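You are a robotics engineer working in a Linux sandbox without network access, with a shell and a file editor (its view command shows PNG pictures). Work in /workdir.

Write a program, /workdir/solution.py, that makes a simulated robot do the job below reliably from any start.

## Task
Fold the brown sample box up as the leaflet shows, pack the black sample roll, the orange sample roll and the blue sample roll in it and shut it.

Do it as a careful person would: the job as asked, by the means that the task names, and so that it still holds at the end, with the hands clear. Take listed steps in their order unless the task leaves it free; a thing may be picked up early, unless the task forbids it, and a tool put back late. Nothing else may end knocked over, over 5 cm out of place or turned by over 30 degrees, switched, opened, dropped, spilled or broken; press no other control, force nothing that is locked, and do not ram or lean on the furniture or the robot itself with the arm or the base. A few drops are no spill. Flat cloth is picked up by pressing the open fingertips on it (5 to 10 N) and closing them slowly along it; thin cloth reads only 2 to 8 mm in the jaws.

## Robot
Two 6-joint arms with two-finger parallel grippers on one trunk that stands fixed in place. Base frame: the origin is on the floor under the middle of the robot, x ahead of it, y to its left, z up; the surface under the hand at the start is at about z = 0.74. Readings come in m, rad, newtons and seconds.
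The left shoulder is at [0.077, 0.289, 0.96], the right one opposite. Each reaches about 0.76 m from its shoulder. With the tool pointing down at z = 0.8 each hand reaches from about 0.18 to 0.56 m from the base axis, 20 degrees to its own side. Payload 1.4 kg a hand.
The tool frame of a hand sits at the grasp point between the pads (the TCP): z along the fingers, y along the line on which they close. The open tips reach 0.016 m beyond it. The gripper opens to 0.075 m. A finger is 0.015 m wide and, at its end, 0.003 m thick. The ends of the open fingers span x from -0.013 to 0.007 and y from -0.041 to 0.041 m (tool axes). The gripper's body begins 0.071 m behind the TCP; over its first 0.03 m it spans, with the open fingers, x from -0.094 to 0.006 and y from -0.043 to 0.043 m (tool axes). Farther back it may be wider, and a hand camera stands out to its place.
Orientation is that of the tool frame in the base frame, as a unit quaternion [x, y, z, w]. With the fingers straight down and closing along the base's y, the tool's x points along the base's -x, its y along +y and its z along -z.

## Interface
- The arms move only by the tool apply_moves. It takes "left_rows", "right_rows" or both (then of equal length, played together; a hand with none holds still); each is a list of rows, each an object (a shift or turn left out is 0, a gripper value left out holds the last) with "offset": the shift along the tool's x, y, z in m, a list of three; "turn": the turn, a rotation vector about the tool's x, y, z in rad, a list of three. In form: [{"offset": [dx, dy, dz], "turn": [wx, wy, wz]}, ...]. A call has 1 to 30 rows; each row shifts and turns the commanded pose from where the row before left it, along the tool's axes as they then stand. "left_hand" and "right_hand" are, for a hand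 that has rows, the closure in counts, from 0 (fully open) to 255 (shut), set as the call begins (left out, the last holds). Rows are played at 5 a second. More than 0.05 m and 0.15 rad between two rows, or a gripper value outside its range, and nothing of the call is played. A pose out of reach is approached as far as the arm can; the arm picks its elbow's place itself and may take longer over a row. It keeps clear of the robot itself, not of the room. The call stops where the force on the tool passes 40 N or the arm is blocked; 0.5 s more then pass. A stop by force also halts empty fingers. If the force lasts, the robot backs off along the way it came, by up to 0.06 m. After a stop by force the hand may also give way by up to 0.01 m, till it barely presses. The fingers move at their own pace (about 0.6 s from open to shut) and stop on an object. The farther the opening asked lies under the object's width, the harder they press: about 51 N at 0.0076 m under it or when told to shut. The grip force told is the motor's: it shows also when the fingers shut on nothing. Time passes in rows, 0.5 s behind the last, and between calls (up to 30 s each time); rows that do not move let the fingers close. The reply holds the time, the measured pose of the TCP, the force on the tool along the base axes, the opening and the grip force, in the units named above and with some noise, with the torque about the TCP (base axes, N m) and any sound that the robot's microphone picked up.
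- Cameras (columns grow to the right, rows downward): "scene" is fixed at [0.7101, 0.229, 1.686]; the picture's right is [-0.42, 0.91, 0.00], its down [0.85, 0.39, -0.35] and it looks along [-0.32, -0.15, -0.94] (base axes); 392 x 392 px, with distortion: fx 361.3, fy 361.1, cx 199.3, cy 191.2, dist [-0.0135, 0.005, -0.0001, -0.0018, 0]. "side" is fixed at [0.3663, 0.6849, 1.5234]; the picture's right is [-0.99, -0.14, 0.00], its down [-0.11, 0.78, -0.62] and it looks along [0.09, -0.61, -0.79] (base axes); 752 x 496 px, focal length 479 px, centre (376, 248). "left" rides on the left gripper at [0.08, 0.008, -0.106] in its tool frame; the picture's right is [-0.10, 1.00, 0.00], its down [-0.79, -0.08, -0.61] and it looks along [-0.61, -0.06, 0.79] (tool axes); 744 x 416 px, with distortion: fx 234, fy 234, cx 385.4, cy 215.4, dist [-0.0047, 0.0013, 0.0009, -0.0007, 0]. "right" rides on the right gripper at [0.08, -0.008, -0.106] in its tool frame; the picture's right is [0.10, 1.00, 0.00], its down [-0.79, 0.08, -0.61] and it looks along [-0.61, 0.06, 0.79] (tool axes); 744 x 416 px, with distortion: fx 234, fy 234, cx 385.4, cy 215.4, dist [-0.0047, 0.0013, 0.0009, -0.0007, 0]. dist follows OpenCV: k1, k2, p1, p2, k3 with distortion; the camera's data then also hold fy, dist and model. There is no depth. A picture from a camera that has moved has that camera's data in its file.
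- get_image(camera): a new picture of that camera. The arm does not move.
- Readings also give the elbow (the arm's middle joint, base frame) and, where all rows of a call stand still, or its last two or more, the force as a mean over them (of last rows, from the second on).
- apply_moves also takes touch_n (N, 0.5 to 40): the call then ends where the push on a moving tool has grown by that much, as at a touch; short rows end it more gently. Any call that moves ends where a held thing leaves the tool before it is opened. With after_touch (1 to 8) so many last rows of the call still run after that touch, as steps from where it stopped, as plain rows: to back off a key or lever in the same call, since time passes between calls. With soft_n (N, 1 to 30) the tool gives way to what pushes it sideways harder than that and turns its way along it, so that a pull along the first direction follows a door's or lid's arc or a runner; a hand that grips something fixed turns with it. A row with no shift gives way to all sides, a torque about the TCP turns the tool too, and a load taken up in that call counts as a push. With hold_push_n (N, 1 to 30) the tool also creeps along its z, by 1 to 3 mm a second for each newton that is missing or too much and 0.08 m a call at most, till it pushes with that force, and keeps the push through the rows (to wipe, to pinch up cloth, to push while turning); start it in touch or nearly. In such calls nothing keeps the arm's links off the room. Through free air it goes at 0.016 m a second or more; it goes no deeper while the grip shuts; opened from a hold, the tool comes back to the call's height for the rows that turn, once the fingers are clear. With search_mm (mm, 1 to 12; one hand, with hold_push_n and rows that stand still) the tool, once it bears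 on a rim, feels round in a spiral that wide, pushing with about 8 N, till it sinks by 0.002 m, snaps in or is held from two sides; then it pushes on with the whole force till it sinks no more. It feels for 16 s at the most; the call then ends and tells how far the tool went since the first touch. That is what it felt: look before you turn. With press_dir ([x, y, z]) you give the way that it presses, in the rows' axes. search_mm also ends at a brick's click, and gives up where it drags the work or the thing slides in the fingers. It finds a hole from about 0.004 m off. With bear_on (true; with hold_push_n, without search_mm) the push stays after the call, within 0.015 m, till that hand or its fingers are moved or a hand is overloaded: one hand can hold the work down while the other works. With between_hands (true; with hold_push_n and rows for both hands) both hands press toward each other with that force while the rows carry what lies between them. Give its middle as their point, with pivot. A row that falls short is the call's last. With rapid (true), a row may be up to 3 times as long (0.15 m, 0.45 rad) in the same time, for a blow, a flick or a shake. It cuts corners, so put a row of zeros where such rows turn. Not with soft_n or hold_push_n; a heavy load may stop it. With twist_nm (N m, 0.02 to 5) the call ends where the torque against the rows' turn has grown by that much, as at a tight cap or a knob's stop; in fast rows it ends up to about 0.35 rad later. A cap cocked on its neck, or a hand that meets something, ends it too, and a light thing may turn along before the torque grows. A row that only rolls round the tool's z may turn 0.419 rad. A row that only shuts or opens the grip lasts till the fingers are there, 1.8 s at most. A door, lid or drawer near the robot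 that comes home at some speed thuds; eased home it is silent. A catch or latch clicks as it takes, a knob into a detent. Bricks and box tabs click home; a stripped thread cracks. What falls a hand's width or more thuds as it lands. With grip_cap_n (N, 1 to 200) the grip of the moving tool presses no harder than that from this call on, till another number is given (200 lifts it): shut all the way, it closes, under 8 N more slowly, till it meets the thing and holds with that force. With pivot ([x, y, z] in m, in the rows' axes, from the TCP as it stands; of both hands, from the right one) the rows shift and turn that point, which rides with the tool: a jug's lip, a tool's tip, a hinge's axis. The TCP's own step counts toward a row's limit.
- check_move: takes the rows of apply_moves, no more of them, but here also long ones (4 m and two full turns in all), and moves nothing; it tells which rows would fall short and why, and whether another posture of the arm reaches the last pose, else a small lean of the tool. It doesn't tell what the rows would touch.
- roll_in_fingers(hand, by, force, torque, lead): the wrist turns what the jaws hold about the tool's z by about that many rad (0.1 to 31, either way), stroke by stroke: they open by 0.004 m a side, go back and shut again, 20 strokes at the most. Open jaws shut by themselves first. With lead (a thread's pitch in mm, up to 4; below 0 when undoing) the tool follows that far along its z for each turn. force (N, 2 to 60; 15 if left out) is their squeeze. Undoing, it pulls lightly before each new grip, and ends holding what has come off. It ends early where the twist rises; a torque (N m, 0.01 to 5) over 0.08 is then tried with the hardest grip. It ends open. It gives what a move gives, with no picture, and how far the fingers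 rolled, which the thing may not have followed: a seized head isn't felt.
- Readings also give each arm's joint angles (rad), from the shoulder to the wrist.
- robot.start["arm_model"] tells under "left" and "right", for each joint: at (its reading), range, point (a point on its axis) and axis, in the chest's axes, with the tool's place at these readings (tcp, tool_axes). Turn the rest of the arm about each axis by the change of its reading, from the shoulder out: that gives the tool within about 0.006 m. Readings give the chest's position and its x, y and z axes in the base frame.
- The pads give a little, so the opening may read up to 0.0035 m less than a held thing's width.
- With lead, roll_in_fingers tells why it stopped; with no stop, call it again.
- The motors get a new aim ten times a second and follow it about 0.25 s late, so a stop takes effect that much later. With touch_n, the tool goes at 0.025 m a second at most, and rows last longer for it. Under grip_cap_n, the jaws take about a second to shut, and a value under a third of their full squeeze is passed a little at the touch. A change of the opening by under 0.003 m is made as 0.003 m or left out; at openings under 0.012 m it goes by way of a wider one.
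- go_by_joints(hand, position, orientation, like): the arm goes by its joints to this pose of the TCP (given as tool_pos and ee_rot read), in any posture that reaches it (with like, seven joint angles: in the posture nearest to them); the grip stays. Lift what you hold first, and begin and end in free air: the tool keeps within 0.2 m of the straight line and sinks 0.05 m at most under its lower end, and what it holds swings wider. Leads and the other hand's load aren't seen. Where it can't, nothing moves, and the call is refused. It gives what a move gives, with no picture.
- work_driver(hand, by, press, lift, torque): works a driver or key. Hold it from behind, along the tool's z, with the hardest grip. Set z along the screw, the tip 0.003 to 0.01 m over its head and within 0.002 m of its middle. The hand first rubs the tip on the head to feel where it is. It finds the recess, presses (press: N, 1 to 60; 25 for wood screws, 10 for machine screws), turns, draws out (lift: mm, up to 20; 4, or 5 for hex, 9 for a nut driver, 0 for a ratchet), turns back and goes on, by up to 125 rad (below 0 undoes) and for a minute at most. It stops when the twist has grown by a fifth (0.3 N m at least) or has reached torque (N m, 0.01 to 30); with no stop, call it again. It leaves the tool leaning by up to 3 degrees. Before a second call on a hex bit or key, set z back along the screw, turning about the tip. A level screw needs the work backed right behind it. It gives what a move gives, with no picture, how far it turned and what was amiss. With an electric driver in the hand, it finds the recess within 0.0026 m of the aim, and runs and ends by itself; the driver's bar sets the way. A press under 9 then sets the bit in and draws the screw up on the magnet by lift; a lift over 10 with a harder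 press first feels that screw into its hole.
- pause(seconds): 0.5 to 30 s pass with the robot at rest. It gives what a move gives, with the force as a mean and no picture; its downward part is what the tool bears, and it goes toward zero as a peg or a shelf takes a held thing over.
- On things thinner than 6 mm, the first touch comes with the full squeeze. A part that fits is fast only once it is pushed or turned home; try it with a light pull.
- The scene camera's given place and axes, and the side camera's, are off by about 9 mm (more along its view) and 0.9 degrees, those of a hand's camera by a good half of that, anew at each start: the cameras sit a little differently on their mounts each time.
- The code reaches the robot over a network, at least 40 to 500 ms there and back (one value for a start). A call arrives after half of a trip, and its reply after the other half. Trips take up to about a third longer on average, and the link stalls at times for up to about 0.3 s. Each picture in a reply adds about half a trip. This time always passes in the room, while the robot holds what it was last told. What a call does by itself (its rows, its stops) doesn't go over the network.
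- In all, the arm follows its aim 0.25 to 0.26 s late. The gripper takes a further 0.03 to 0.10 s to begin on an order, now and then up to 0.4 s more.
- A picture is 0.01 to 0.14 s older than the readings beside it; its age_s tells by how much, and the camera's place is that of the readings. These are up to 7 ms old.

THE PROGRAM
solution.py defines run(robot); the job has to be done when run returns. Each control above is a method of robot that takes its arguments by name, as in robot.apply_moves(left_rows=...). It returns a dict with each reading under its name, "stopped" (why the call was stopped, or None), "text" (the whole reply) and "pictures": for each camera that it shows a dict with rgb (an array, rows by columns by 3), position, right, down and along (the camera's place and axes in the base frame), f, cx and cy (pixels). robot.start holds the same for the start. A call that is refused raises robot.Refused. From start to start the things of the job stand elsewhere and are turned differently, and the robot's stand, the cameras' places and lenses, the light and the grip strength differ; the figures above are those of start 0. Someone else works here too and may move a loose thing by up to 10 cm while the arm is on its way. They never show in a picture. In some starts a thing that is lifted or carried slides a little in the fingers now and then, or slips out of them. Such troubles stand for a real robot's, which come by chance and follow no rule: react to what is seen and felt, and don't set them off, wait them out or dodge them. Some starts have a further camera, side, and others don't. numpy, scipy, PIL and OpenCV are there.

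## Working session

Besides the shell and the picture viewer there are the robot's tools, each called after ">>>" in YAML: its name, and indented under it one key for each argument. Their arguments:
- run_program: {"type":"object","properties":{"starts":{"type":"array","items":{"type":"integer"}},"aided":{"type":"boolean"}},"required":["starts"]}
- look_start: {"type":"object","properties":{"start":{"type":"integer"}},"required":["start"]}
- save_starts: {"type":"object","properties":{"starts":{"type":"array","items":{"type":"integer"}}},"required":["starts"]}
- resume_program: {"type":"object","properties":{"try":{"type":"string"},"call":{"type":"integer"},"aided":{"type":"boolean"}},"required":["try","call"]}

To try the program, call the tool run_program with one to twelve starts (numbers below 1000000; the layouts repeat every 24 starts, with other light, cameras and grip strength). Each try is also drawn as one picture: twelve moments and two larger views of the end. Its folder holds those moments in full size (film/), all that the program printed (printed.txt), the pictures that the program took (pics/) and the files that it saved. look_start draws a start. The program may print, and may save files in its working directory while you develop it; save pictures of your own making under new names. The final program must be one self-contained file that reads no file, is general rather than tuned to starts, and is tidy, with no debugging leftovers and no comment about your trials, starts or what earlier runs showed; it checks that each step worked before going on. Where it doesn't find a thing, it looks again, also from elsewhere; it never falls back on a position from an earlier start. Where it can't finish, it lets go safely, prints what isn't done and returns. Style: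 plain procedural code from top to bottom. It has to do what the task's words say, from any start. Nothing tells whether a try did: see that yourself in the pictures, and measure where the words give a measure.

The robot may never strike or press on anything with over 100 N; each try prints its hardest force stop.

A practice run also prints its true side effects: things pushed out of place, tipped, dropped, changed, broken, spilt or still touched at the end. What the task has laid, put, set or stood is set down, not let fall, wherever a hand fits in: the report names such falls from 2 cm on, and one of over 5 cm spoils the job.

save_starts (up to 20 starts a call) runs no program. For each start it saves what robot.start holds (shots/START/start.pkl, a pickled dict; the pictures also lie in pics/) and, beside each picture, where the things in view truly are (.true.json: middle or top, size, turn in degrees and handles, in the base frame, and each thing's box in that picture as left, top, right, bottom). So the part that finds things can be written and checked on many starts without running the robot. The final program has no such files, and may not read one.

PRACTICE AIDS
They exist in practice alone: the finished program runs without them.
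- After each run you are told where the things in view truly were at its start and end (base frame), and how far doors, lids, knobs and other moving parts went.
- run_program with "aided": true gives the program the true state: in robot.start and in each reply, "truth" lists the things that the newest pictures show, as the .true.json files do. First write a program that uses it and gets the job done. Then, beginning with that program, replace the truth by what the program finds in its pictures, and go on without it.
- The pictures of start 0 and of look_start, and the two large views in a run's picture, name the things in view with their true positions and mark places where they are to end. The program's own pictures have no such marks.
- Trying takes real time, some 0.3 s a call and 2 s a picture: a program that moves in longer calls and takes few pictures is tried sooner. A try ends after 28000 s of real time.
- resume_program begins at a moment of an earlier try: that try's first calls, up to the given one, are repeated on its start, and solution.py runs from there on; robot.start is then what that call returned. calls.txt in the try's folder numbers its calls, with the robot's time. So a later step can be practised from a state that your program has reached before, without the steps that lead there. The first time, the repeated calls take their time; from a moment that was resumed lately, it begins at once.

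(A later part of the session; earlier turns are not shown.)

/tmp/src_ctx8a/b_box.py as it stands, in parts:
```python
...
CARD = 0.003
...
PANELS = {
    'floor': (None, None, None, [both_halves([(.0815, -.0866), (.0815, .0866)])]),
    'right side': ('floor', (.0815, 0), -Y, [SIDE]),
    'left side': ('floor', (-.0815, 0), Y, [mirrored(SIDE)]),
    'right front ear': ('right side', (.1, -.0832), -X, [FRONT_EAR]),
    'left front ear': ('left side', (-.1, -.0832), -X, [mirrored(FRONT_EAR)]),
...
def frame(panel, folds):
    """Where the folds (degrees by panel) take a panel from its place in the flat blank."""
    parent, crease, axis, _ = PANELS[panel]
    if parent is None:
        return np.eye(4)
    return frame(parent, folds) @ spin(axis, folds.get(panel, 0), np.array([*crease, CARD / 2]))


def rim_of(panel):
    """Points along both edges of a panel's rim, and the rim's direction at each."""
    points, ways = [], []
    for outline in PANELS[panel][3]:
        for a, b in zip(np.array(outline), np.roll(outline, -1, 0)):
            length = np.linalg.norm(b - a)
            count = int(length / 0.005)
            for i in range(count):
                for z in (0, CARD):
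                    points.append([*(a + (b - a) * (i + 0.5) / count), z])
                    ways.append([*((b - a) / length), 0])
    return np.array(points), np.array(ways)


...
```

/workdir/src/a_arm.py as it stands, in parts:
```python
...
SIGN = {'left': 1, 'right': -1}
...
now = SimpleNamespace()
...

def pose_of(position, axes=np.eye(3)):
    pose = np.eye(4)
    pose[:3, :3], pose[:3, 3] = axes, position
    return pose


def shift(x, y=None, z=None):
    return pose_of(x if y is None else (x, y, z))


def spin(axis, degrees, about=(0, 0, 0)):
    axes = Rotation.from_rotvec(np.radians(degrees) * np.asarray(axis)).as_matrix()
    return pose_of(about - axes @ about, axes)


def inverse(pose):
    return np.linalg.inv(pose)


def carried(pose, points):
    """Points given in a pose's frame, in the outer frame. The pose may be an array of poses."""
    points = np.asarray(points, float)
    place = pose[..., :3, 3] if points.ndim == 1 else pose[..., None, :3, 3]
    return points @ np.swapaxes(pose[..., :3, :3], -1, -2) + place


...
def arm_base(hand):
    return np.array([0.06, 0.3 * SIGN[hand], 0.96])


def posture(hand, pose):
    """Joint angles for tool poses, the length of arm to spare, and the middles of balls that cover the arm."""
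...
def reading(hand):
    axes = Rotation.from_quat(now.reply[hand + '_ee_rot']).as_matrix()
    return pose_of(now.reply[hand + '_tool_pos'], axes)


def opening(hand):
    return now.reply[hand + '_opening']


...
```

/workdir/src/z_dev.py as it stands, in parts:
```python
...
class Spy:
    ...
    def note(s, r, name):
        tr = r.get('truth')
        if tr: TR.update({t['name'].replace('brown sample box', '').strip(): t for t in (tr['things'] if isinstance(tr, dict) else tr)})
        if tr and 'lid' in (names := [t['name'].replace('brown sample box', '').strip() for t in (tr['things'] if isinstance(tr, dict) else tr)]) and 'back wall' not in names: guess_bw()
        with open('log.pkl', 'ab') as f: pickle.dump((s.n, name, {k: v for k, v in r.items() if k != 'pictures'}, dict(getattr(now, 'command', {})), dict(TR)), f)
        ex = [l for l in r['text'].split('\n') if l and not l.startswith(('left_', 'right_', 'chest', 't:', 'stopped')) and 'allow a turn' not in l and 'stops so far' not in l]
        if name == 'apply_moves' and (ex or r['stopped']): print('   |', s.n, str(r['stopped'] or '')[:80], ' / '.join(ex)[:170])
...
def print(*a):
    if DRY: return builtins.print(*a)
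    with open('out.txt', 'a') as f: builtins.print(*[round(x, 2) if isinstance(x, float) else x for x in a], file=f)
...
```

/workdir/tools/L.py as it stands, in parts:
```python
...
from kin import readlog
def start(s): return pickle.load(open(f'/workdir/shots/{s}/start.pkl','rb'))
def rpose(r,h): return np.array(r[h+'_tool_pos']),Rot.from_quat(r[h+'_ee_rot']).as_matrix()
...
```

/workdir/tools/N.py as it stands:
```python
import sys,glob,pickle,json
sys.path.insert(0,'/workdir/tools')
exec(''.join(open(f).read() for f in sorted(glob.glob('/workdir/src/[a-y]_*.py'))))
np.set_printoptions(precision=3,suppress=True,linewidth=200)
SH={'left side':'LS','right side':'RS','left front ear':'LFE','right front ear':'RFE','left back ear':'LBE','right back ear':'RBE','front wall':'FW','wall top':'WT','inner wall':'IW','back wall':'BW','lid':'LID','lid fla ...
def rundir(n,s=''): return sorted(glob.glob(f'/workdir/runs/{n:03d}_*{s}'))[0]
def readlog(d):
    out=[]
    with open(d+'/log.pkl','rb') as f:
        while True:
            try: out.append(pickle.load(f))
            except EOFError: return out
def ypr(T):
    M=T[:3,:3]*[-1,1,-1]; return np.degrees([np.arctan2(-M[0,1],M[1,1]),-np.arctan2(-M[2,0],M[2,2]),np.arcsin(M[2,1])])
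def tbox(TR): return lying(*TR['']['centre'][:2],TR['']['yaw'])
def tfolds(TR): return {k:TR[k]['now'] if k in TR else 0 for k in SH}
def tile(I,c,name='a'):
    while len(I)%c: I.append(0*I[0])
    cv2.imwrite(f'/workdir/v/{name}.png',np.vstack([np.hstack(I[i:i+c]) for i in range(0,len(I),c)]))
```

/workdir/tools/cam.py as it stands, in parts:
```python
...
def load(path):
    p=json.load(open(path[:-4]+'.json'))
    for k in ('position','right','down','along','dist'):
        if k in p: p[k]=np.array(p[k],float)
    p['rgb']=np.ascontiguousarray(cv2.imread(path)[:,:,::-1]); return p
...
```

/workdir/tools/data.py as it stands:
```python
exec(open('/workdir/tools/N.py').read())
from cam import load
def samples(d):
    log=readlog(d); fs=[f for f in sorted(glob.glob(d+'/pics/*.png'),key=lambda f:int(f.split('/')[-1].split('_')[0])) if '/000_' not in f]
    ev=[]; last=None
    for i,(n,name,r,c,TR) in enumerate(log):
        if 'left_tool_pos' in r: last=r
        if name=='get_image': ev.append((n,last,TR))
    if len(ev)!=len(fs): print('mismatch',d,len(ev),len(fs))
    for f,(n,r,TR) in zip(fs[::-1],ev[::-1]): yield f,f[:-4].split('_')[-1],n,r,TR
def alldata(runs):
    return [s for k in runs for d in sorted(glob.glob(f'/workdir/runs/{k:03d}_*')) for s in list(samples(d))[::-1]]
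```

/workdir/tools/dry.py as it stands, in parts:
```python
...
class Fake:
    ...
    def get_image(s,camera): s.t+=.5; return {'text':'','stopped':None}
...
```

```bash
cd /workdir; cp -r src /tmp/src_ctx9a; python3 - <<'E'
s=open('src/b_box.py').read()
i=s.index('def rim_of(panel)')
s=s[:i]+'''NAMES = list(PANELS)
CREASES = np.array([(*(PANELS[panel][1] or (0, 0)), CARD / 2) for panel in NAMES])
AXES = np.array([0 * X, *[PANELS[panel][2] for panel in NAMES[1:]]])


def hangs_on(panel, other):
    return panel is not None and (panel == other or hangs_on(PANELS[panel][0], other))


CARRIES = np.array([[hangs_on(panel, other) for other in NAMES] for panel in NAMES])


def frames(folds):
    """The frames of all panels."""
    poses = np.tile(np.eye(4), (len(NAMES), 1, 1))
    poses[:, :3, :3] = Rotation.from_rotvec(AXES * np.radians([[folds.get(panel, 0)] for panel in NAMES])).as_matrix()
    poses[:, :3, 3] = CREASES - np.einsum('kij,kj->ki', poses[:, :3, :3], CREASES)
    for i, panel in enumerate(NAMES[1:], 1):
        poses[i] = poses[NAMES.index(PANELS[panel][0])] @ poses[i]
    return poses


def draw_blank():
    """The flat blank as a picture of panel numbers, two pixels to the millimetre."""
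    plan = np.full((1400, 1400), 255, np.uint8)
    for i, panel in enumerate(NAMES):
        for outline in PANELS[panel][3]:
            cv2.fillConvexPoly(plan, np.int32(np.round(np.array(outline) * 2000 + 700)), i)
    return plan


PLAN = draw_blank()


def panel_at(points):
    cells = np.clip(points[..., :2] * 2000 + 700.5, 0, 1399).astype(int)
    return PLAN[cells[..., 1], cells[..., 0]]


def trace_rims():
    """Points along all panels' rims: their place, the direction out of the panel, and the panel's number."""
    points, outward, numbers = [], [], []
    for i, panel in enumerate(NAMES):
        for outline in np.array(each) if False else [np.array(each) for each in PANELS[panel][3]]:
            for a, b in zip(outline, np.roll(outline, -1, 0)):
                count = int(np.linalg.norm(b - a) / 0.005)
                out = np.cross([*(b - a), 0], Z) / np.linalg.norm(b - a)
                points += [(*(a + (b - a) * (k + 0.5) / count), CARD / 2) for k in range(count)]
                outward += [out * np.sign(out[:2] @ (a - outline.mean(0)))] * count
                numbers += [i] * count
    return np.array(points), np.array(outward), np.array(numbers)


RIM, RIM_OUT, RIM_PANEL = trace_rims()
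FLUTED = (panel_at(RIM + 0.001 * RIM_OUT) == 255) & (np.abs(RIM_OUT[:, 0]) > 0.7)
FACE = np.array([(u, v, CARD / 2) for u in np.arange(-0.114, 0.12, 0.012) for v in np.arange(-0.165, 0.32, 0.012)])
FACE = FACE[panel_at(FACE) < 255]


def on_panels(poses, numbers, points):
    return np.einsum('nij,nj->ni', poses[numbers, :3, :3], points) + poses[numbers, :3, 3]


def corners(folds, panels=NAMES):
    return np.vstack([carried(frame(panel, folds), [(u, v, CARD / 2) for outline in PANELS[panel][3] for u, v in outline])
                      for panel in panels])


def surface(folds, panels=NAMES):
    """Points on the rims and all over the faces of these panels."""
    points, numbers = np.vstack([RIM, FACE]), np.r_[RIM_PANEL, panel_at(FACE)]
    chosen = np.isin(numbers, [NAMES.index(panel) for panel in panels])
    return on_panels(frames(folds), numbers[chosen], points[chosen])
'''
s=s.replace("for outline in np.array(each) if False else [np.array(each) for each in PANELS[panel][3]]:","for outline in map(np.array, PANELS[panel][3]):")
open('src/b_box.py','w').write(s)
E
cat > src/c_see.py <<'E'


# ------------------------------------------------------------------ pictures

MAT_TINT = np.array([-0.23, 0.16])
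FINGER = np.array([(.006, 0, .016), (-.005, 0, .016), (.006, .0025, .016), (-.005, .0025, .016), (.007, .008, -.014),
                   (.008, .026, -.056), (.008, 0, -.056), (-.052, 0, -.032), (-.052, .012, -.032), (-.052, .026, -.056),
                   (-.052, 0, -.056)])
GRIPPER_BODY = np.array([(x, y, z) for x in (-.094, .008) for y in (-.045, .045) for z in (-.067, -.16)])


def ramp(values, zero, one):
    return np.clip((values - zero) / (one - zero), 0, 1)


def view_of(camera, shot=None):
    """A picture with its camera. Tint and light are told against the green mat's, as the camera first showed it."""
    shot = shot or now.robot.get_image(camera=camera)['pictures'][camera]
    colour = np.log(cv2.GaussianBlur(shot['rgb'].astype(np.float32), (0, 0), 0.8) + 2)
    tint, light = -np.diff(colour, axis=2), colour.mean(2)
    if camera not in now.cast:
        green = (tint[..., 0] < -0.1) & (tint[..., 1] > 0)
        now.cast[camera] = np.float32(np.median(tint[green], 0) - MAT_TINT), np.median(light[green])
    tint, light = tint - now.cast[camera][0], light - now.cast[camera][1]
    red, yellow = tint[..., 0], tint[..., 1]
    return SimpleNamespace(
        pose=pose_of(shot['position'], np.c_[shot['right'], shot['down'], shot['along']]),
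        focus=np.array([shot['f'], shot.get('fy', shot['f'])]), middle=np.array([shot['cx'], shot['cy']]),
        bend=np.array(shot.get('dist', np.zeros(5))), tint=tint, light=light,
        card=ramp(red, 0.03, 0.11) * ramp(yellow, 0.13, 0.2) * ramp(red, 0.45, 0.36) * ramp(light, -1.7, -1.3),
        mat=ramp(red, -0.06, -0.13) * ramp(yellow, 0, 0.07) * ramp(light, -1.5, -1.1), clear=np.ones_like(light))


def project(view, points):
    local = (points - view.pose[:3, 3]) @ view.pose[:3, :3]
    flat = local[..., :2] / np.maximum(local[..., 2:], 1e-3)
    square = np.minimum((flat ** 2).sum(-1, keepdims=True), 4)
    skew = view.bend[[3, 2]]
    flat = flat * (1 + view.bend[0] * square + view.bend[1] * square ** 2 + 2 * flat @ skew[:, None]) + square * skew
    return flat * view.focus + view.middle


def sample(image, pixels):
    """The image's values at these pixels; 0 outside it."""
    rows = np.float32(np.clip(pixels, -9, 9999).reshape(-1, 2))
    rows = np.resize(rows, (len(rows) // 1000 + 1, 1000, 2))
    values = cv2.remap(image, rows, None, cv2.INTER_LINEAR).reshape(-1, *image.shape[2:])
    return values[:pixels.size // 2].reshape(pixels.shape[:-1] + image.shape[2:])


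def blot(view, image, points, grow=0):
    """Set the image to 0 where a convex body is, given by its corners."""
    points = points[(points - view.pose[:3, 3]) @ view.pose[:3, 2] > 0.01]
    if len(points):
        outline = cv2.convexHull(np.int32(np.clip(project(view, points), -9999, 9999)))
        cv2.fillConvexPoly(image, outline, 0)
        cv2.polylines(image, [outline], True, 0, 2 * grow + 1)


def gripper_parts(pose, width):
    return [carried(pose, part) for part in (GRIPPER_BODY, FINGER + Y * width / 2, (FINGER + Y * width / 2) * [1, -1, 1])]


def hide_arms(view, camera):
    """Mark where the picture shows the robot itself."""
    ball = Rotation.create_group('O').apply([0.95, 0.45, 0.2])
    for hand in SIGN:
        for part in gripper_parts(reading(hand) @ shift(now.tips[hand]), opening(hand)):
            blot(view, view.clear, part, 3 if hand == camera else 8)
        if hand != camera:
            wrist, knuckle, _, elbow = posture(hand, reading(hand))[2][-4:]
            for link in ((wrist, knuckle), (knuckle, elbow), (elbow, arm_base(hand))):
                blot(view, view.clear, np.vstack([end + 0.055 * ball for end in link]))
    return view


def find_tips(hand, view):
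    """How far the fingers lie, along the tool's axes, from where the camera's given place puts them."""
    marks = [((.006, .00255 + .181 * up, .016 - up), (0, .181, -1), Y) for up in np.arange(.002, .026, .0015)]
    marks += [((x, 0, .0159), X, -Y) for x in np.arange(-.0035, .0045, .001)]
    marks += [((-.0045 - up, 0, .016 - up), X + Z, -Y) for up in np.arange(.002, .014, .0015)]
    marks += [((.006, y, .016), Y, X + Z) for y in (.001, .0013, .0016)]
    points, along, out = np.array(marks).transpose(1, 0, 2)
    points, along, out = [np.vstack([each, each * [1, -1, 1]]) for each in (points + Y * opening(hand) / 2, along, out)]
    tool = reading(hand)
    across = normals(view, *[carried(tool, points + 0.001 * way) for way in (0, along, out)])
    bright = np.exp(view.light) * (1 + np.linalg.norm(view.tint, axis=2))
    shifts = np.stack(np.meshgrid(*[np.arange(-0.015, 0.0151, 0.0012)] * 3), -1).reshape(-1, 1, 3)
    pixels = project(view, carried(tool, points[::2] + shifts))
    contrast = np.log((sample(bright, pixels + 2 * across[::2]) + 0.05) / (sample(bright, pixels - 2 * across[::2]) + 0.05))
    tips = shifts[np.clip(contrast, -0.5, 0.5).mean(1).argmax(), 0]
    for reach in (4, 2.5, 2):
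        pixels, steps = project(view, carried(tool, points + tips)), np.arange(-reach - 1, reach + 1.01, 0.25)
        line = sample(bright, pixels[:, None] + steps[:, None] * across[:, None])
        rise = line[:, 8:] - line[:, :-8]
        rise = np.maximum(rise - 0.6 * np.maximum(rise.max(1, keepdims=True), 0), 0) + 1e-9
        slopes = np.array([((project(view, carried(tool, points + tips + 1e-4 * way)) - pixels) * across).sum(1) / 1e-4
                           for way in np.eye(3)]).T
        tips = tips + robust_step(slopes, rise @ steps[4:-4] / rise.sum(1), 1, [0.4] * 4, np.ones(3), np.zeros(3))[0]
    return tips


def normals(view, points, along, out):
    """Unit vectors in the picture that cross edges, which run from points to along, toward out."""
    pixels = project(view, points)
    across = (project(view, along) - pixels)[:, ::-1] * [1, -1]
    across *= np.sign(((project(view, out) - pixels) * across).sum(1, keepdims=True))
    return across / (np.linalg.norm(across, axis=1, keepdims=True) + 1e-9)


def robust_step(slopes, gaps, weights, scales, doubts, so_far):
    """Least squares that gives up on gaps much wider than the scales. The step, and the doubts that remain."""
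    step = 0 * so_far
    for scale in scales:
        heeded = weights / (1 + ((gaps - slopes @ step) / scale) ** 2)
        spread = np.linalg.inv(slopes.T * heeded @ slopes + np.diag(doubts ** -2.0))
        step = spread @ (slopes.T @ (heeded * gaps) - so_far / doubts ** 2)
    return step, np.sqrt(np.diag(spread))


# ------------------------------------------------------------------ seeing the box

def edges_in(view, poses, chosen=slice(None)):
    """The edges that the camera should see of panels at these poses: outlines, and fluted cuts in front of card."""
    numbers, out, fluted = RIM_PANEL[chosen], RIM_OUT[chosen], FLUTED[chosen]
    into, eye = inverse(poses), view.pose[:3, 3]
    eyes = carried(into, eye)
    to_eye = eyes[numbers] - RIM[chosen]
    cut_shown = (to_eye * out).sum(1, keepdims=True) > 0
    face = Z * np.sign(to_eye[:, 2:]) * np.where(cut_shown, -CARD / 2, CARD / 2)
    middle, edge, along, beside = [on_panels(poses, numbers, RIM[chosen] + way) for way in
                                   (0, face, face + 0.005 * np.cross(out, Z), 1.8 * face + 0.0012 * out)]
    rays = carried(into, beside) - eyes[:, None]
    part = (CARD / 2 - eyes[:, None, 2]) / (rays[..., 2] + 1e-12)
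    met = (part > 0) & (panel_at(eyes[:, None] + part[..., None] * rays) == np.arange(len(NAMES))[:, None])
    behind = (np.where(met, part, np.inf).min(0) - 1) * np.linalg.norm(to_eye, axis=1)
    across, pixels = normals(view, edge, along, beside), project(view, edge)
    half = np.abs(((pixels - project(view, middle)) * across).sum(1))
    lengths = np.linalg.norm(project(view, along) - pixels, axis=1)
    inner = np.isfinite(behind) & (behind > 0.004) & fluted & cut_shown[:, 0] & (half > 0.6)
    shown = (inner | np.isinf(behind)) & (sample(view.clear, pixels) > 0.9) & (lengths > 0.4)
    points = np.where(inner[:, None], middle, edge)[shown]
    return SimpleNamespace(points=points, pixels=project(view, points), across=across[shown], numbers=numbers[shown],
                           inner=inner[shown], half=half[shown], lengths=lengths[shown])


def evidence(view, edges, steps):
    """How much the picture looks like each edge at these steps across it: 0 to 1, and how sharply it does there."""
    def at(image, offset, sideways=0):
        way = (steps + np.reshape(offset, (-1, 1)))[..., None] * edges.across[:, None]
        return sample(image, (edges.pixels + sideways * edges.lengths[:, None] * edges.across[:, ::-1] * [1, -1])[:, None] + way)

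    def mean_light(offset):
        return sum(at(view.light, offset, sideways) for sideways in (-0.5, 0, 0.5)) / 3

    inside, outside = at(view.card, -2), at(view.card, 2)
    outline = inside * (1 - outside) * at(view.clear, 2) * ramp(at(view.light, 2.5) + at(view.mat, 2.5), -0.8, -0.5)
    sharp = np.linalg.norm(at(view.tint, 0.8) - at(view.tint, -0.8), axis=-1)
    if not edges.inner.any():
        return outline, sharp
    wide = edges.half + 1.8
    dark = np.minimum(mean_light(wide), mean_light(-wide)) - (mean_light(edges.half / 2) + mean_light(-edges.half / 2)) / 2
    flutes = ramp(dark, 0.03, 0.2) * at(view.card, wide) * at(view.card, -wide)
    return np.where(edges.inner[:, None], flutes, outline), np.where(edges.inner[:, None], dark, sharp)


def fit_box(view, box, folds, doubts, reaches):
    """Draw the box's pose and folds to the edges in the picture, looking for them ever more closely."""
    spread = np.r_[[0.02] * 3, [0.08] * 3, np.radians([doubts[panel] for panel in NAMES[1:]])]
    folds, so_far, left = dict(folds), np.zeros(len(spread)), spread
    for reach in reaches:
        poses = box @ frames(folds)
        edges = edges_in(view, poses)
        steps = np.arange(-reach, reach + 0.1, 1 if reach > 6 else 0.5)
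        like, sharp = evidence(view, edges, steps)
        worth = np.where(like > 0.4, sharp * (1 - 0.4 * np.abs(steps) / reach), 0)
        found = (worth.max(1) > 0) & (~edges.inner | (reach < 9))
        if found.sum() < 12:
            break
        points, across = edges.points[found], edges.across[found]
        pull = np.stack([((project(view, points + 1e-5 * way) - edges.pixels[found]) * across).sum(1) / 1e-5
                         for way in np.eye(3)], 1)
        creases, axes = on_panels(poses, slice(None), CREASES), np.einsum('kij,kj->ki', poses[:, :3, :3], AXES)
        turns = np.einsum('nki,ni->nk', np.cross(axes, points[:, None] - creases), pull) * CARRIES[edges.numbers[found]]
        slopes = np.c_[pull, np.cross(points - box[:3, 3], pull), turns[:, 1:]]
        weights = np.minimum(edges.lengths[found] / 4, 1) / (0.5 * reach + 0.5) ** 2
        step, left = robust_step(slopes, steps[worth[found].argmax(1)], weights, reach / np.array([1, 2, 4, 4]), spread, so_far)
        so_far += step
        box = pose_of(box[:3, 3] + step[:3], Rotation.from_rotvec(step[3:6]).as_matrix() @ box[:3, :3])
        folds.update({panel: folds[panel] + np.degrees(turn) for panel, turn in zip(NAMES[1:], step[6:])})
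    return box, folds, dict(zip(NAMES[1:], np.degrees(left[6:])))


def agreement(view, poses, panel='floor'):
    """How many points of a panel and of those that hang on it the picture bears out, and how many it speaks against."""
    hanging = CARRIES[:, NAMES.index(panel)]
    edges = edges_in(view, poses, hanging[RIM_PANEL])
    like = evidence(view, edges, np.array([-0.7, 0.7]))[0].max(1)
    lit = ramp(sample(view.light, edges.pixels + 3 * edges.across), -0.9, -0.6) * np.minimum(edges.lengths / 3, 1)
    faces = FACE[hanging[panel_at(FACE)]]
    bare = sample(view.mat * view.clear, project(view, on_panels(poses, panel_at(faces), faces)))
    return (like * np.minimum(edges.lengths / 3, 1)).sum(), 0.5 * ((1 - like) * lit).sum() + bare.sum()


def search_fold(view, box, folds, panel, doubt):
    """The angle of one crease that the picture bears out best, anywhere in its range."""
    angles = np.r_[folds[panel], np.arange(-35 if 'ear' in panel else -4, 125 if 'ear' in panel else 104, 2)]
    worth = [np.subtract(*agreement(view, box @ frames({**folds, panel: angle}), panel)) for angle in angles]
    return angles[np.argmax(worth - np.minimum(((angles - folds[panel]) / doubt) ** 2 / 2, 4))]


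def see_box(view, box, folds, doubts):
    """The box's pose and folds in a picture, the doubts that remain, and how well they agree with it (0 to 1)."""
    box, folds, _ = fit_box(view, box, folds, {panel: min(doubts[panel], 6) for panel in doubts}, (40, 25, 14, 8, 5))
    folds.update({panel: search_fold(view, box, folds, panel, doubts[panel]) for panel in doubts if doubts[panel] > 7})
    box, folds, doubts = fit_box(view, box, folds, doubts, (6, 4, 2.5, 2))
    fitting, against = agreement(view, box @ frames(folds))
    return box, folds, doubts, fitting / (fitting + against + 10)
E
cat > tools/ev.py <<'E'
exec(open('/workdir/tools/data.py').read())
import time,os
D=alldata(RUNS if 'RUNS' in globals() else range(58,66))
CAST={};TIPS={}
def prep(f,h,n,r,TR):
    d=os.path.dirname(f); key=d.split('_')[-1]; now.reply=r
    if key not in CAST:
        now.cast={}; s=key.split('/')[0][5:]; now.tips={k:np.zeros(3) for k in SIGN}
        for c in SIGN:
            g=f'/workdir/shots/{s}/pics/000_{c}.png'; now.reply=pickle.load(open(f'/workdir/shots/{s}/start.pkl','rb')); now.tips[c]=find_tips(c,view_of(c,load(g)))
        CAST[key]=now.cast; TIPS[key]=now.tips
    now.cast=CAST[key]; now.tips=TIPS[key]; now.reply=r
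    return hide_arms(view_of(h,load(f)),h)
def overlay(f,view,box,folds,txt=''):
    im=cv2.imread(f); e=edges_in(view,box@frames(folds)); like=evidence(view,e,np.array([-.7,.7]))[0].max(1)
    for q,i,l in zip(e.pixels,e.inner,like): cv2.circle(im,tuple(np.int32(q*4)),5,((255,255,0) if i else (0,255,255)) if l>.4 else (0,0,255),-1,cv2.LINE_AA,2)
    if 'scene' not in f: im=im[::-1,::-1].copy()
    for i,t in enumerate(txt.split('\n')): cv2.putText(im,t,(4,14+16*i),0,.5,(255,0,255),1,cv2.LINE_AA)
    return im
E
cat > /tmp/e1.py <<'E'
exec(open('/workdir/tools/ev.py').read())
rng=np.random.default_rng(0); R=[]; t0=time.time()
for k,(f,h,n,r,TR) in enumerate(D):
    if TR['']['tilt']>5 or k%2!=int(sys.argv[1]): continue
    view=prep(f,h,n,r,TR); T=tfolds(TR)
    act=[p for p in T if abs(T[p])>8 and p not in('wall top','inner wall')]
    pick=list(rng.choice(act,min(2,len(act)),replace=False)) if act else []
    doubts={p:12 if p in pick else 3 for p in T}; F={p:T[p]+rng.normal()*(6 if p in pick else 1.5) for p in T}
    box=shift(*rng.normal(size=2)*.005,0)@tbox(TR)@spin(Z,rng.normal()*2)
    b,f2,d2,q=see_box(view,box,F,doubts)
    R.append((k,q,b,f2,d2,T,pick,F))
pickle.dump(R,open(f'/tmp/R{sys.argv[1]}.pkl','wb')); print(len(R),(time.time()-t0)/len(R))
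if sys.argv[1]=='0': print({k:[(v[h]*1000).round(1) for h in SIGN] for k,v in TIPS.items()})
E
cat > /tmp/e2.py <<'E'
exec(open('/workdir/tools/N.py').read())
R=sorted(pickle.load(open('/tmp/R0.pkl','rb'))+pickle.load(open('/tmp/R1.pkl','rb')),key=lambda r:r[0])
print('q',np.percentile([r[1] for r in R],[1,5,10,25,50,75]).round(2),'bad',[(r[0],round(float(r[1]),2)) for r in R if r[1]<.55])
for p in SH:
    E=np.array([(r[3][p]-r[5][p],r[4][p],r[0]) for r in R if p in r[6] and r[1]>.55])
    if len(E):
        g=E[:,1]<3; print(SH[p],len(E),'seen',g.sum(),'err',np.percentile(E[g,0],[0,10,50,90,100]).round(1) if g.any() else '','out',[(int(k),int(e),round(s,1)) for e,s,k in E.tolist() if abs(e)>max(5,2.5*s)])
E
export OMP_NUM_THREADS=1 OPENBLAS_NUM_THREADS=1; (python3 /tmp/e1.py 0 | grep -v mism & python3 /tmp/e1.py 1 | grep -v mism; wait); python3 /tmp/e2.py
```

```text
174 0.1846639740056005
177 0.18204151977926997
{'start16/pics': [array([-0.5, -2.9, 10. ]), array([ 2.8,  0. , -6.5])], 'start0/pics': [array([-2.9, -6.4,  4.2]), array([-1.4, -0.4, -3.3])], 'start23/pics': [array([-0.9, -0.5, -3.3]), array([-4.9, -2. ,  5.5])], 'start4/pics': [array([-3.3, -3.6,  7.5]), array([-7.7, -1.4,  6.4])], 'start21/pics': [array([-2. , -0.7,  2.2]), array([-7.9,  0.5,  2.8])], 'start3/pics': [array([ 2.2, -7.9,  0.3]), array([-6.1, -4.2,  9.3])], 'start7/pics': [array([5.2, 1.3, 2.6]), array([ 0.6, -3.6,  0.3])], 'start8/pics': [array([-2.5,  4.2, -0.6]), array([-8.4, -0.3,  4.1])]}
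q [0.75 0.81 0.83 0.86 0.88 0.9 ] bad [(10, 0.35), (121, 0.54)]
LS 100 seen 68 err [-41.3  -2.4   0.2   4.2  12.9] out [(15, -41, 1.5), (124, 7, 1.0), (181, 6, 0.9), (195, -27, 0.6), (216, -12, 3.1), (238, 7, 2.1), (241, 6, 2.7), (293, 12, 0.9), (327, 6, 0.7), (350, 8, 1.5)]
RS 90 seen 76 err [-7.8 -1.4  1.1  4.3 16.2] out [(37, 7, 2.1), (96, 16, 2.1), (198, 8, 1.8), (208, 12, 2.4), (226, 6, 1.3), (279, 5, 1.0), (333, 7, 1.0), (352, -7, 2.5)]
LFE 62 seen 35 err [-86.   -7.3   0.3   2.9   9. ] out [(32, -8, 1.9), (186, -6, 1.6), (191, 9, 1.3), (235, -7, 2.1), (238, -86, 0.9), (240, -72, 1.7)]
RFE 89 seen 49 err [-11.   -4.   -0.3   1.9   9.5] out [(3, -47, 9.5), (42, -8, 1.7), (43, -16, 6.1), (231, -17, 5.9), (239, 9, 2.3), (287, -5, 1.5), (299, -11, 1.3)]
LBE 52 seen 22 err [-99.  -15.3  -0.1   6.    8.3] out [(0, -107, 11.6), (1, 8, 2.3), (14, -54, 6.3), (15, -59, 1.6), (22, -8, 2.4), (145, 28, 8.3), (188, 15, 5.9), (189, 6, 2.5), (276, -99, 1.2), (290, 5, 2.0), (291, -16, 0.7)]
RBE 60 seen 31 err [-3.1 -1.6  0.8  3.6  5.2] out [(29, 11, 3.8), (108, 5, 1.5), (178, 14, 3.5)]
FW 17 seen 14 err [-34.6 -21.4  -0.7   5.8   8.1] out [(30, 8, 1.6), (46, -29, 1.1), (47, -34, 0.8), (196, 6, 1.7)]
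BW 10 seen 7 err [-4.9 -4.5 -2.6 -1.  -0.1] out []
LID 2 seen 2 err [0.3 0.4 0.9 1.4 1.5] out []
FL 3 seen 1 err [1. 1. 1. 1. 1.] out []
LW 13 seen 9 err [-6.9 -2.4  1.3  8.8 14.7] out [(28, 14, 0.7), (29, 7, 1.2), (48, -6, 0.6)]
RW 4 seen 2 err [-0.3  0.3  2.6  4.9  5.5] out [(25, 5, 2.0)]
```

```bash
cd /workdir; cat > /tmp/e3.py <<'E'
exec(open('/workdir/tools/ev.py').read())
R={r[0]:r for r in pickle.load(open('/tmp/R0.pkl','rb'))+pickle.load(open('/tmp/R1.pkl','rb'))}
I=[]
for k in map(int,sys.argv[1:]):
    _,q,b,f2,d2,T,pick,F=R[k]; view=prep(*D[k])
    I.append(overlay(D[k][0],view,b,f2,f'{k} {D[k][0][14:]} q{q:.2f}\n'+' '.join(f'{SH[p]}{T[p]:.0f}>{F[p]:.0f}>{f2[p]:.0f}' for p in T if p in pick or abs(f2[p]-T[p])>5)))
tile(I,2)
E
python3 /tmp/e3.py 15 195 238 276 46 28 96 293 | grep -v mism
```

```text
(no output)
```

View /workdir/v/a.png

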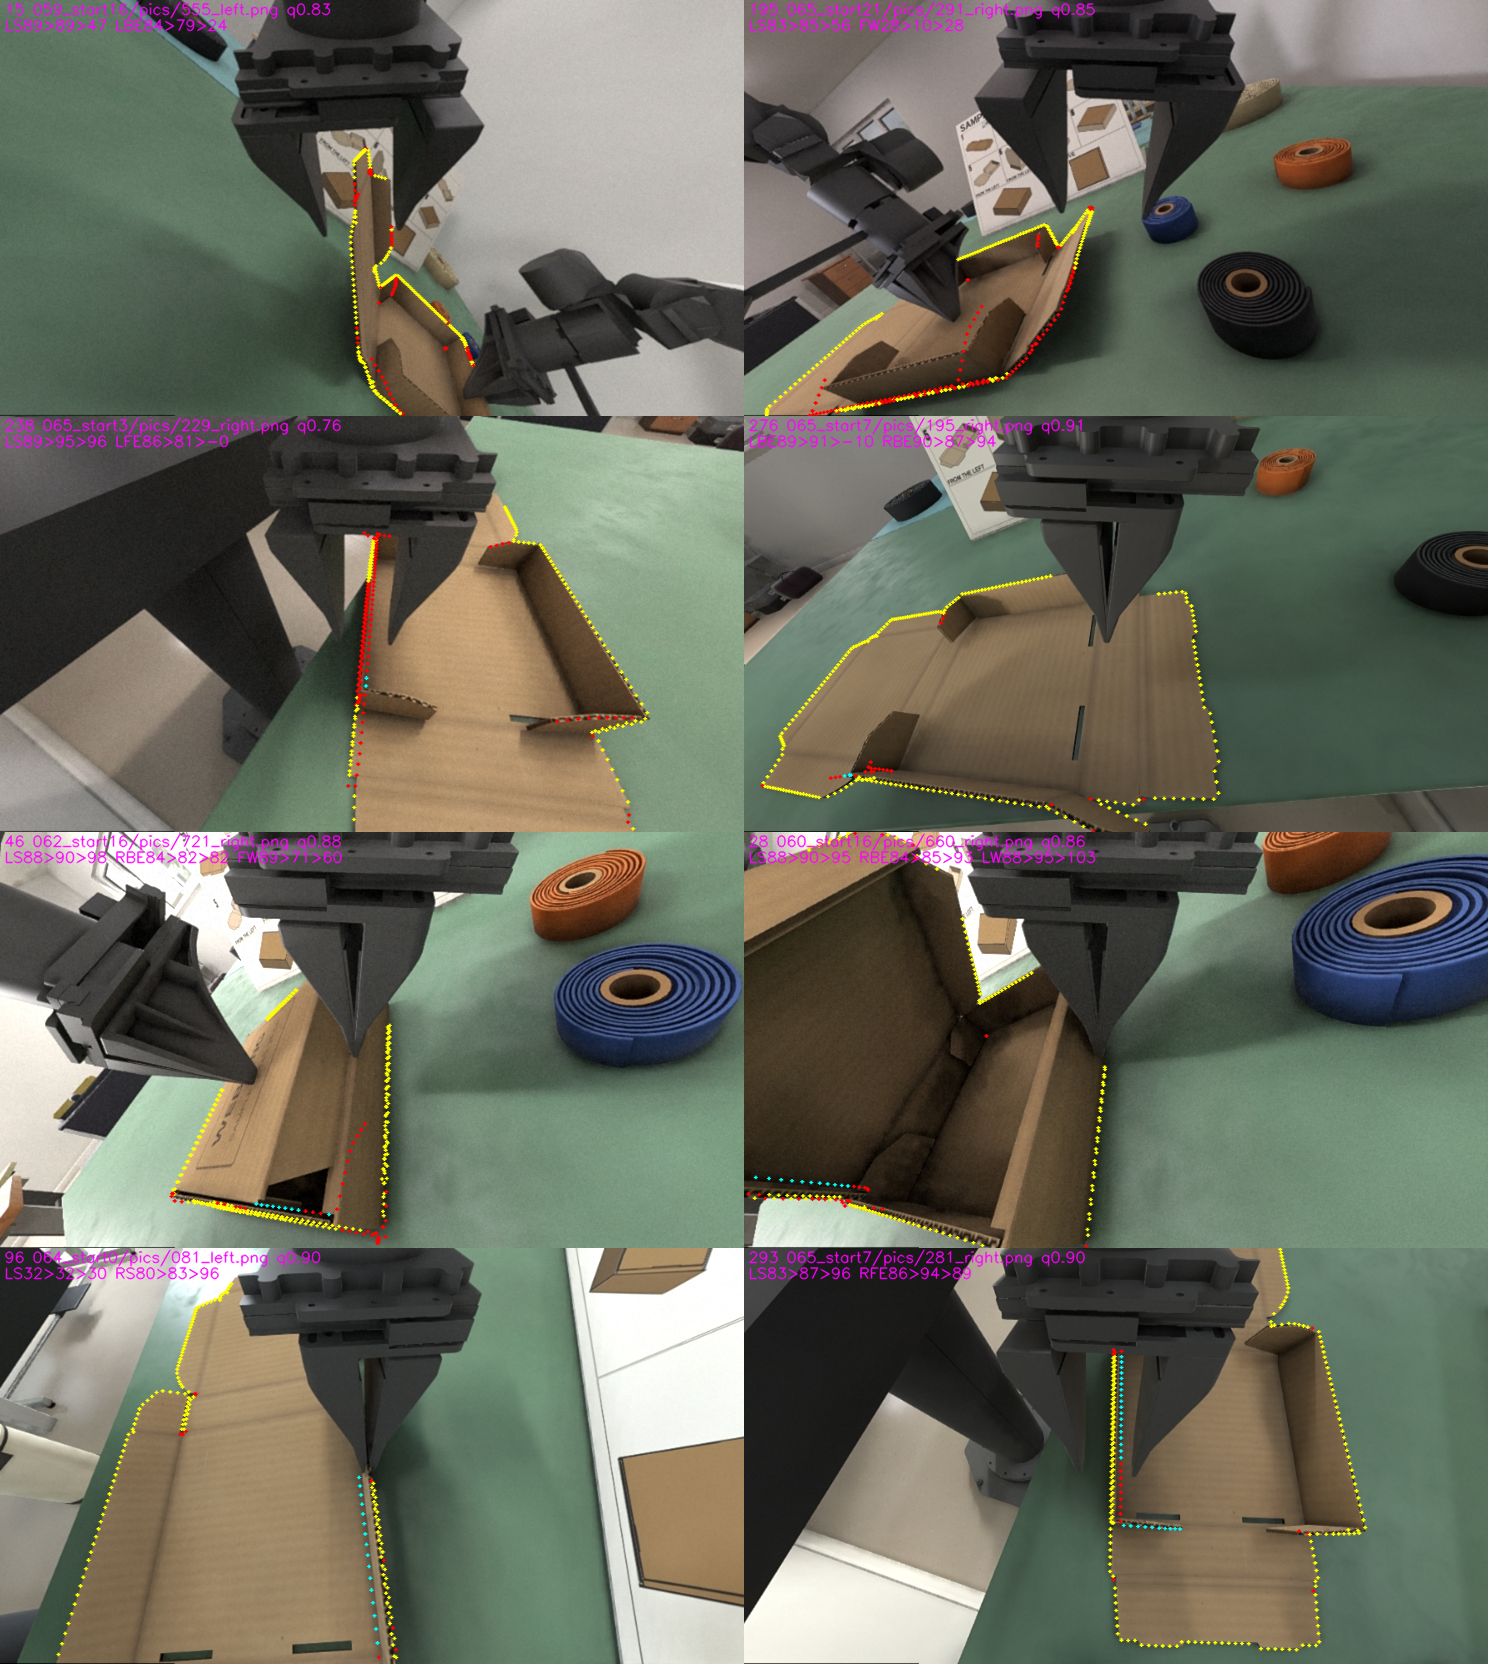

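```bash
cd /workdir; cat > /tmp/e4.py <<'E'
exec(open('/workdir/tools/ev.py').read())
I=[]
for k,(x,y) in ((238,(340,150)),(195,(70,190)),(293,(340,100)),(276,(60,190)),(28,(0,200))):
    v=prep(*D[k]); im=cv2.imread(D[k][0]); L=np.log(cv2.GaussianBlur(im.astype(np.float32).mean(2),(0,0),.7)+8)
    gx,gy=cv2.Sobel(L,-1,1,0)/8,cv2.Sobel(L,-1,0,1)/8; g=np.hypot(gx,gy)
    B=lambda a:cv2.GaussianBlur(a,(0,0),2.)
    a,b,c=B(gx*gx),B(gx*gy),B(gy*gy); lo=np.sqrt(np.maximum((a+c)/2-np.sqrt((a-c)**2/4+b*b),0))
    row=[im,np.dstack([g*2500]*3),np.dstack([lo*5000]*3)]
    I+=[cv2.resize(np.uint8(np.clip(r,0,255))[::-1,::-1][y:y+200,x:x+330],None,fx=1.5,fy=1.5,interpolation=cv2.INTER_CUBIC) for r in row]
tile(I,3)
E
python3 /tmp/e4.py | grep -v mism
```

```text
(no output)
```

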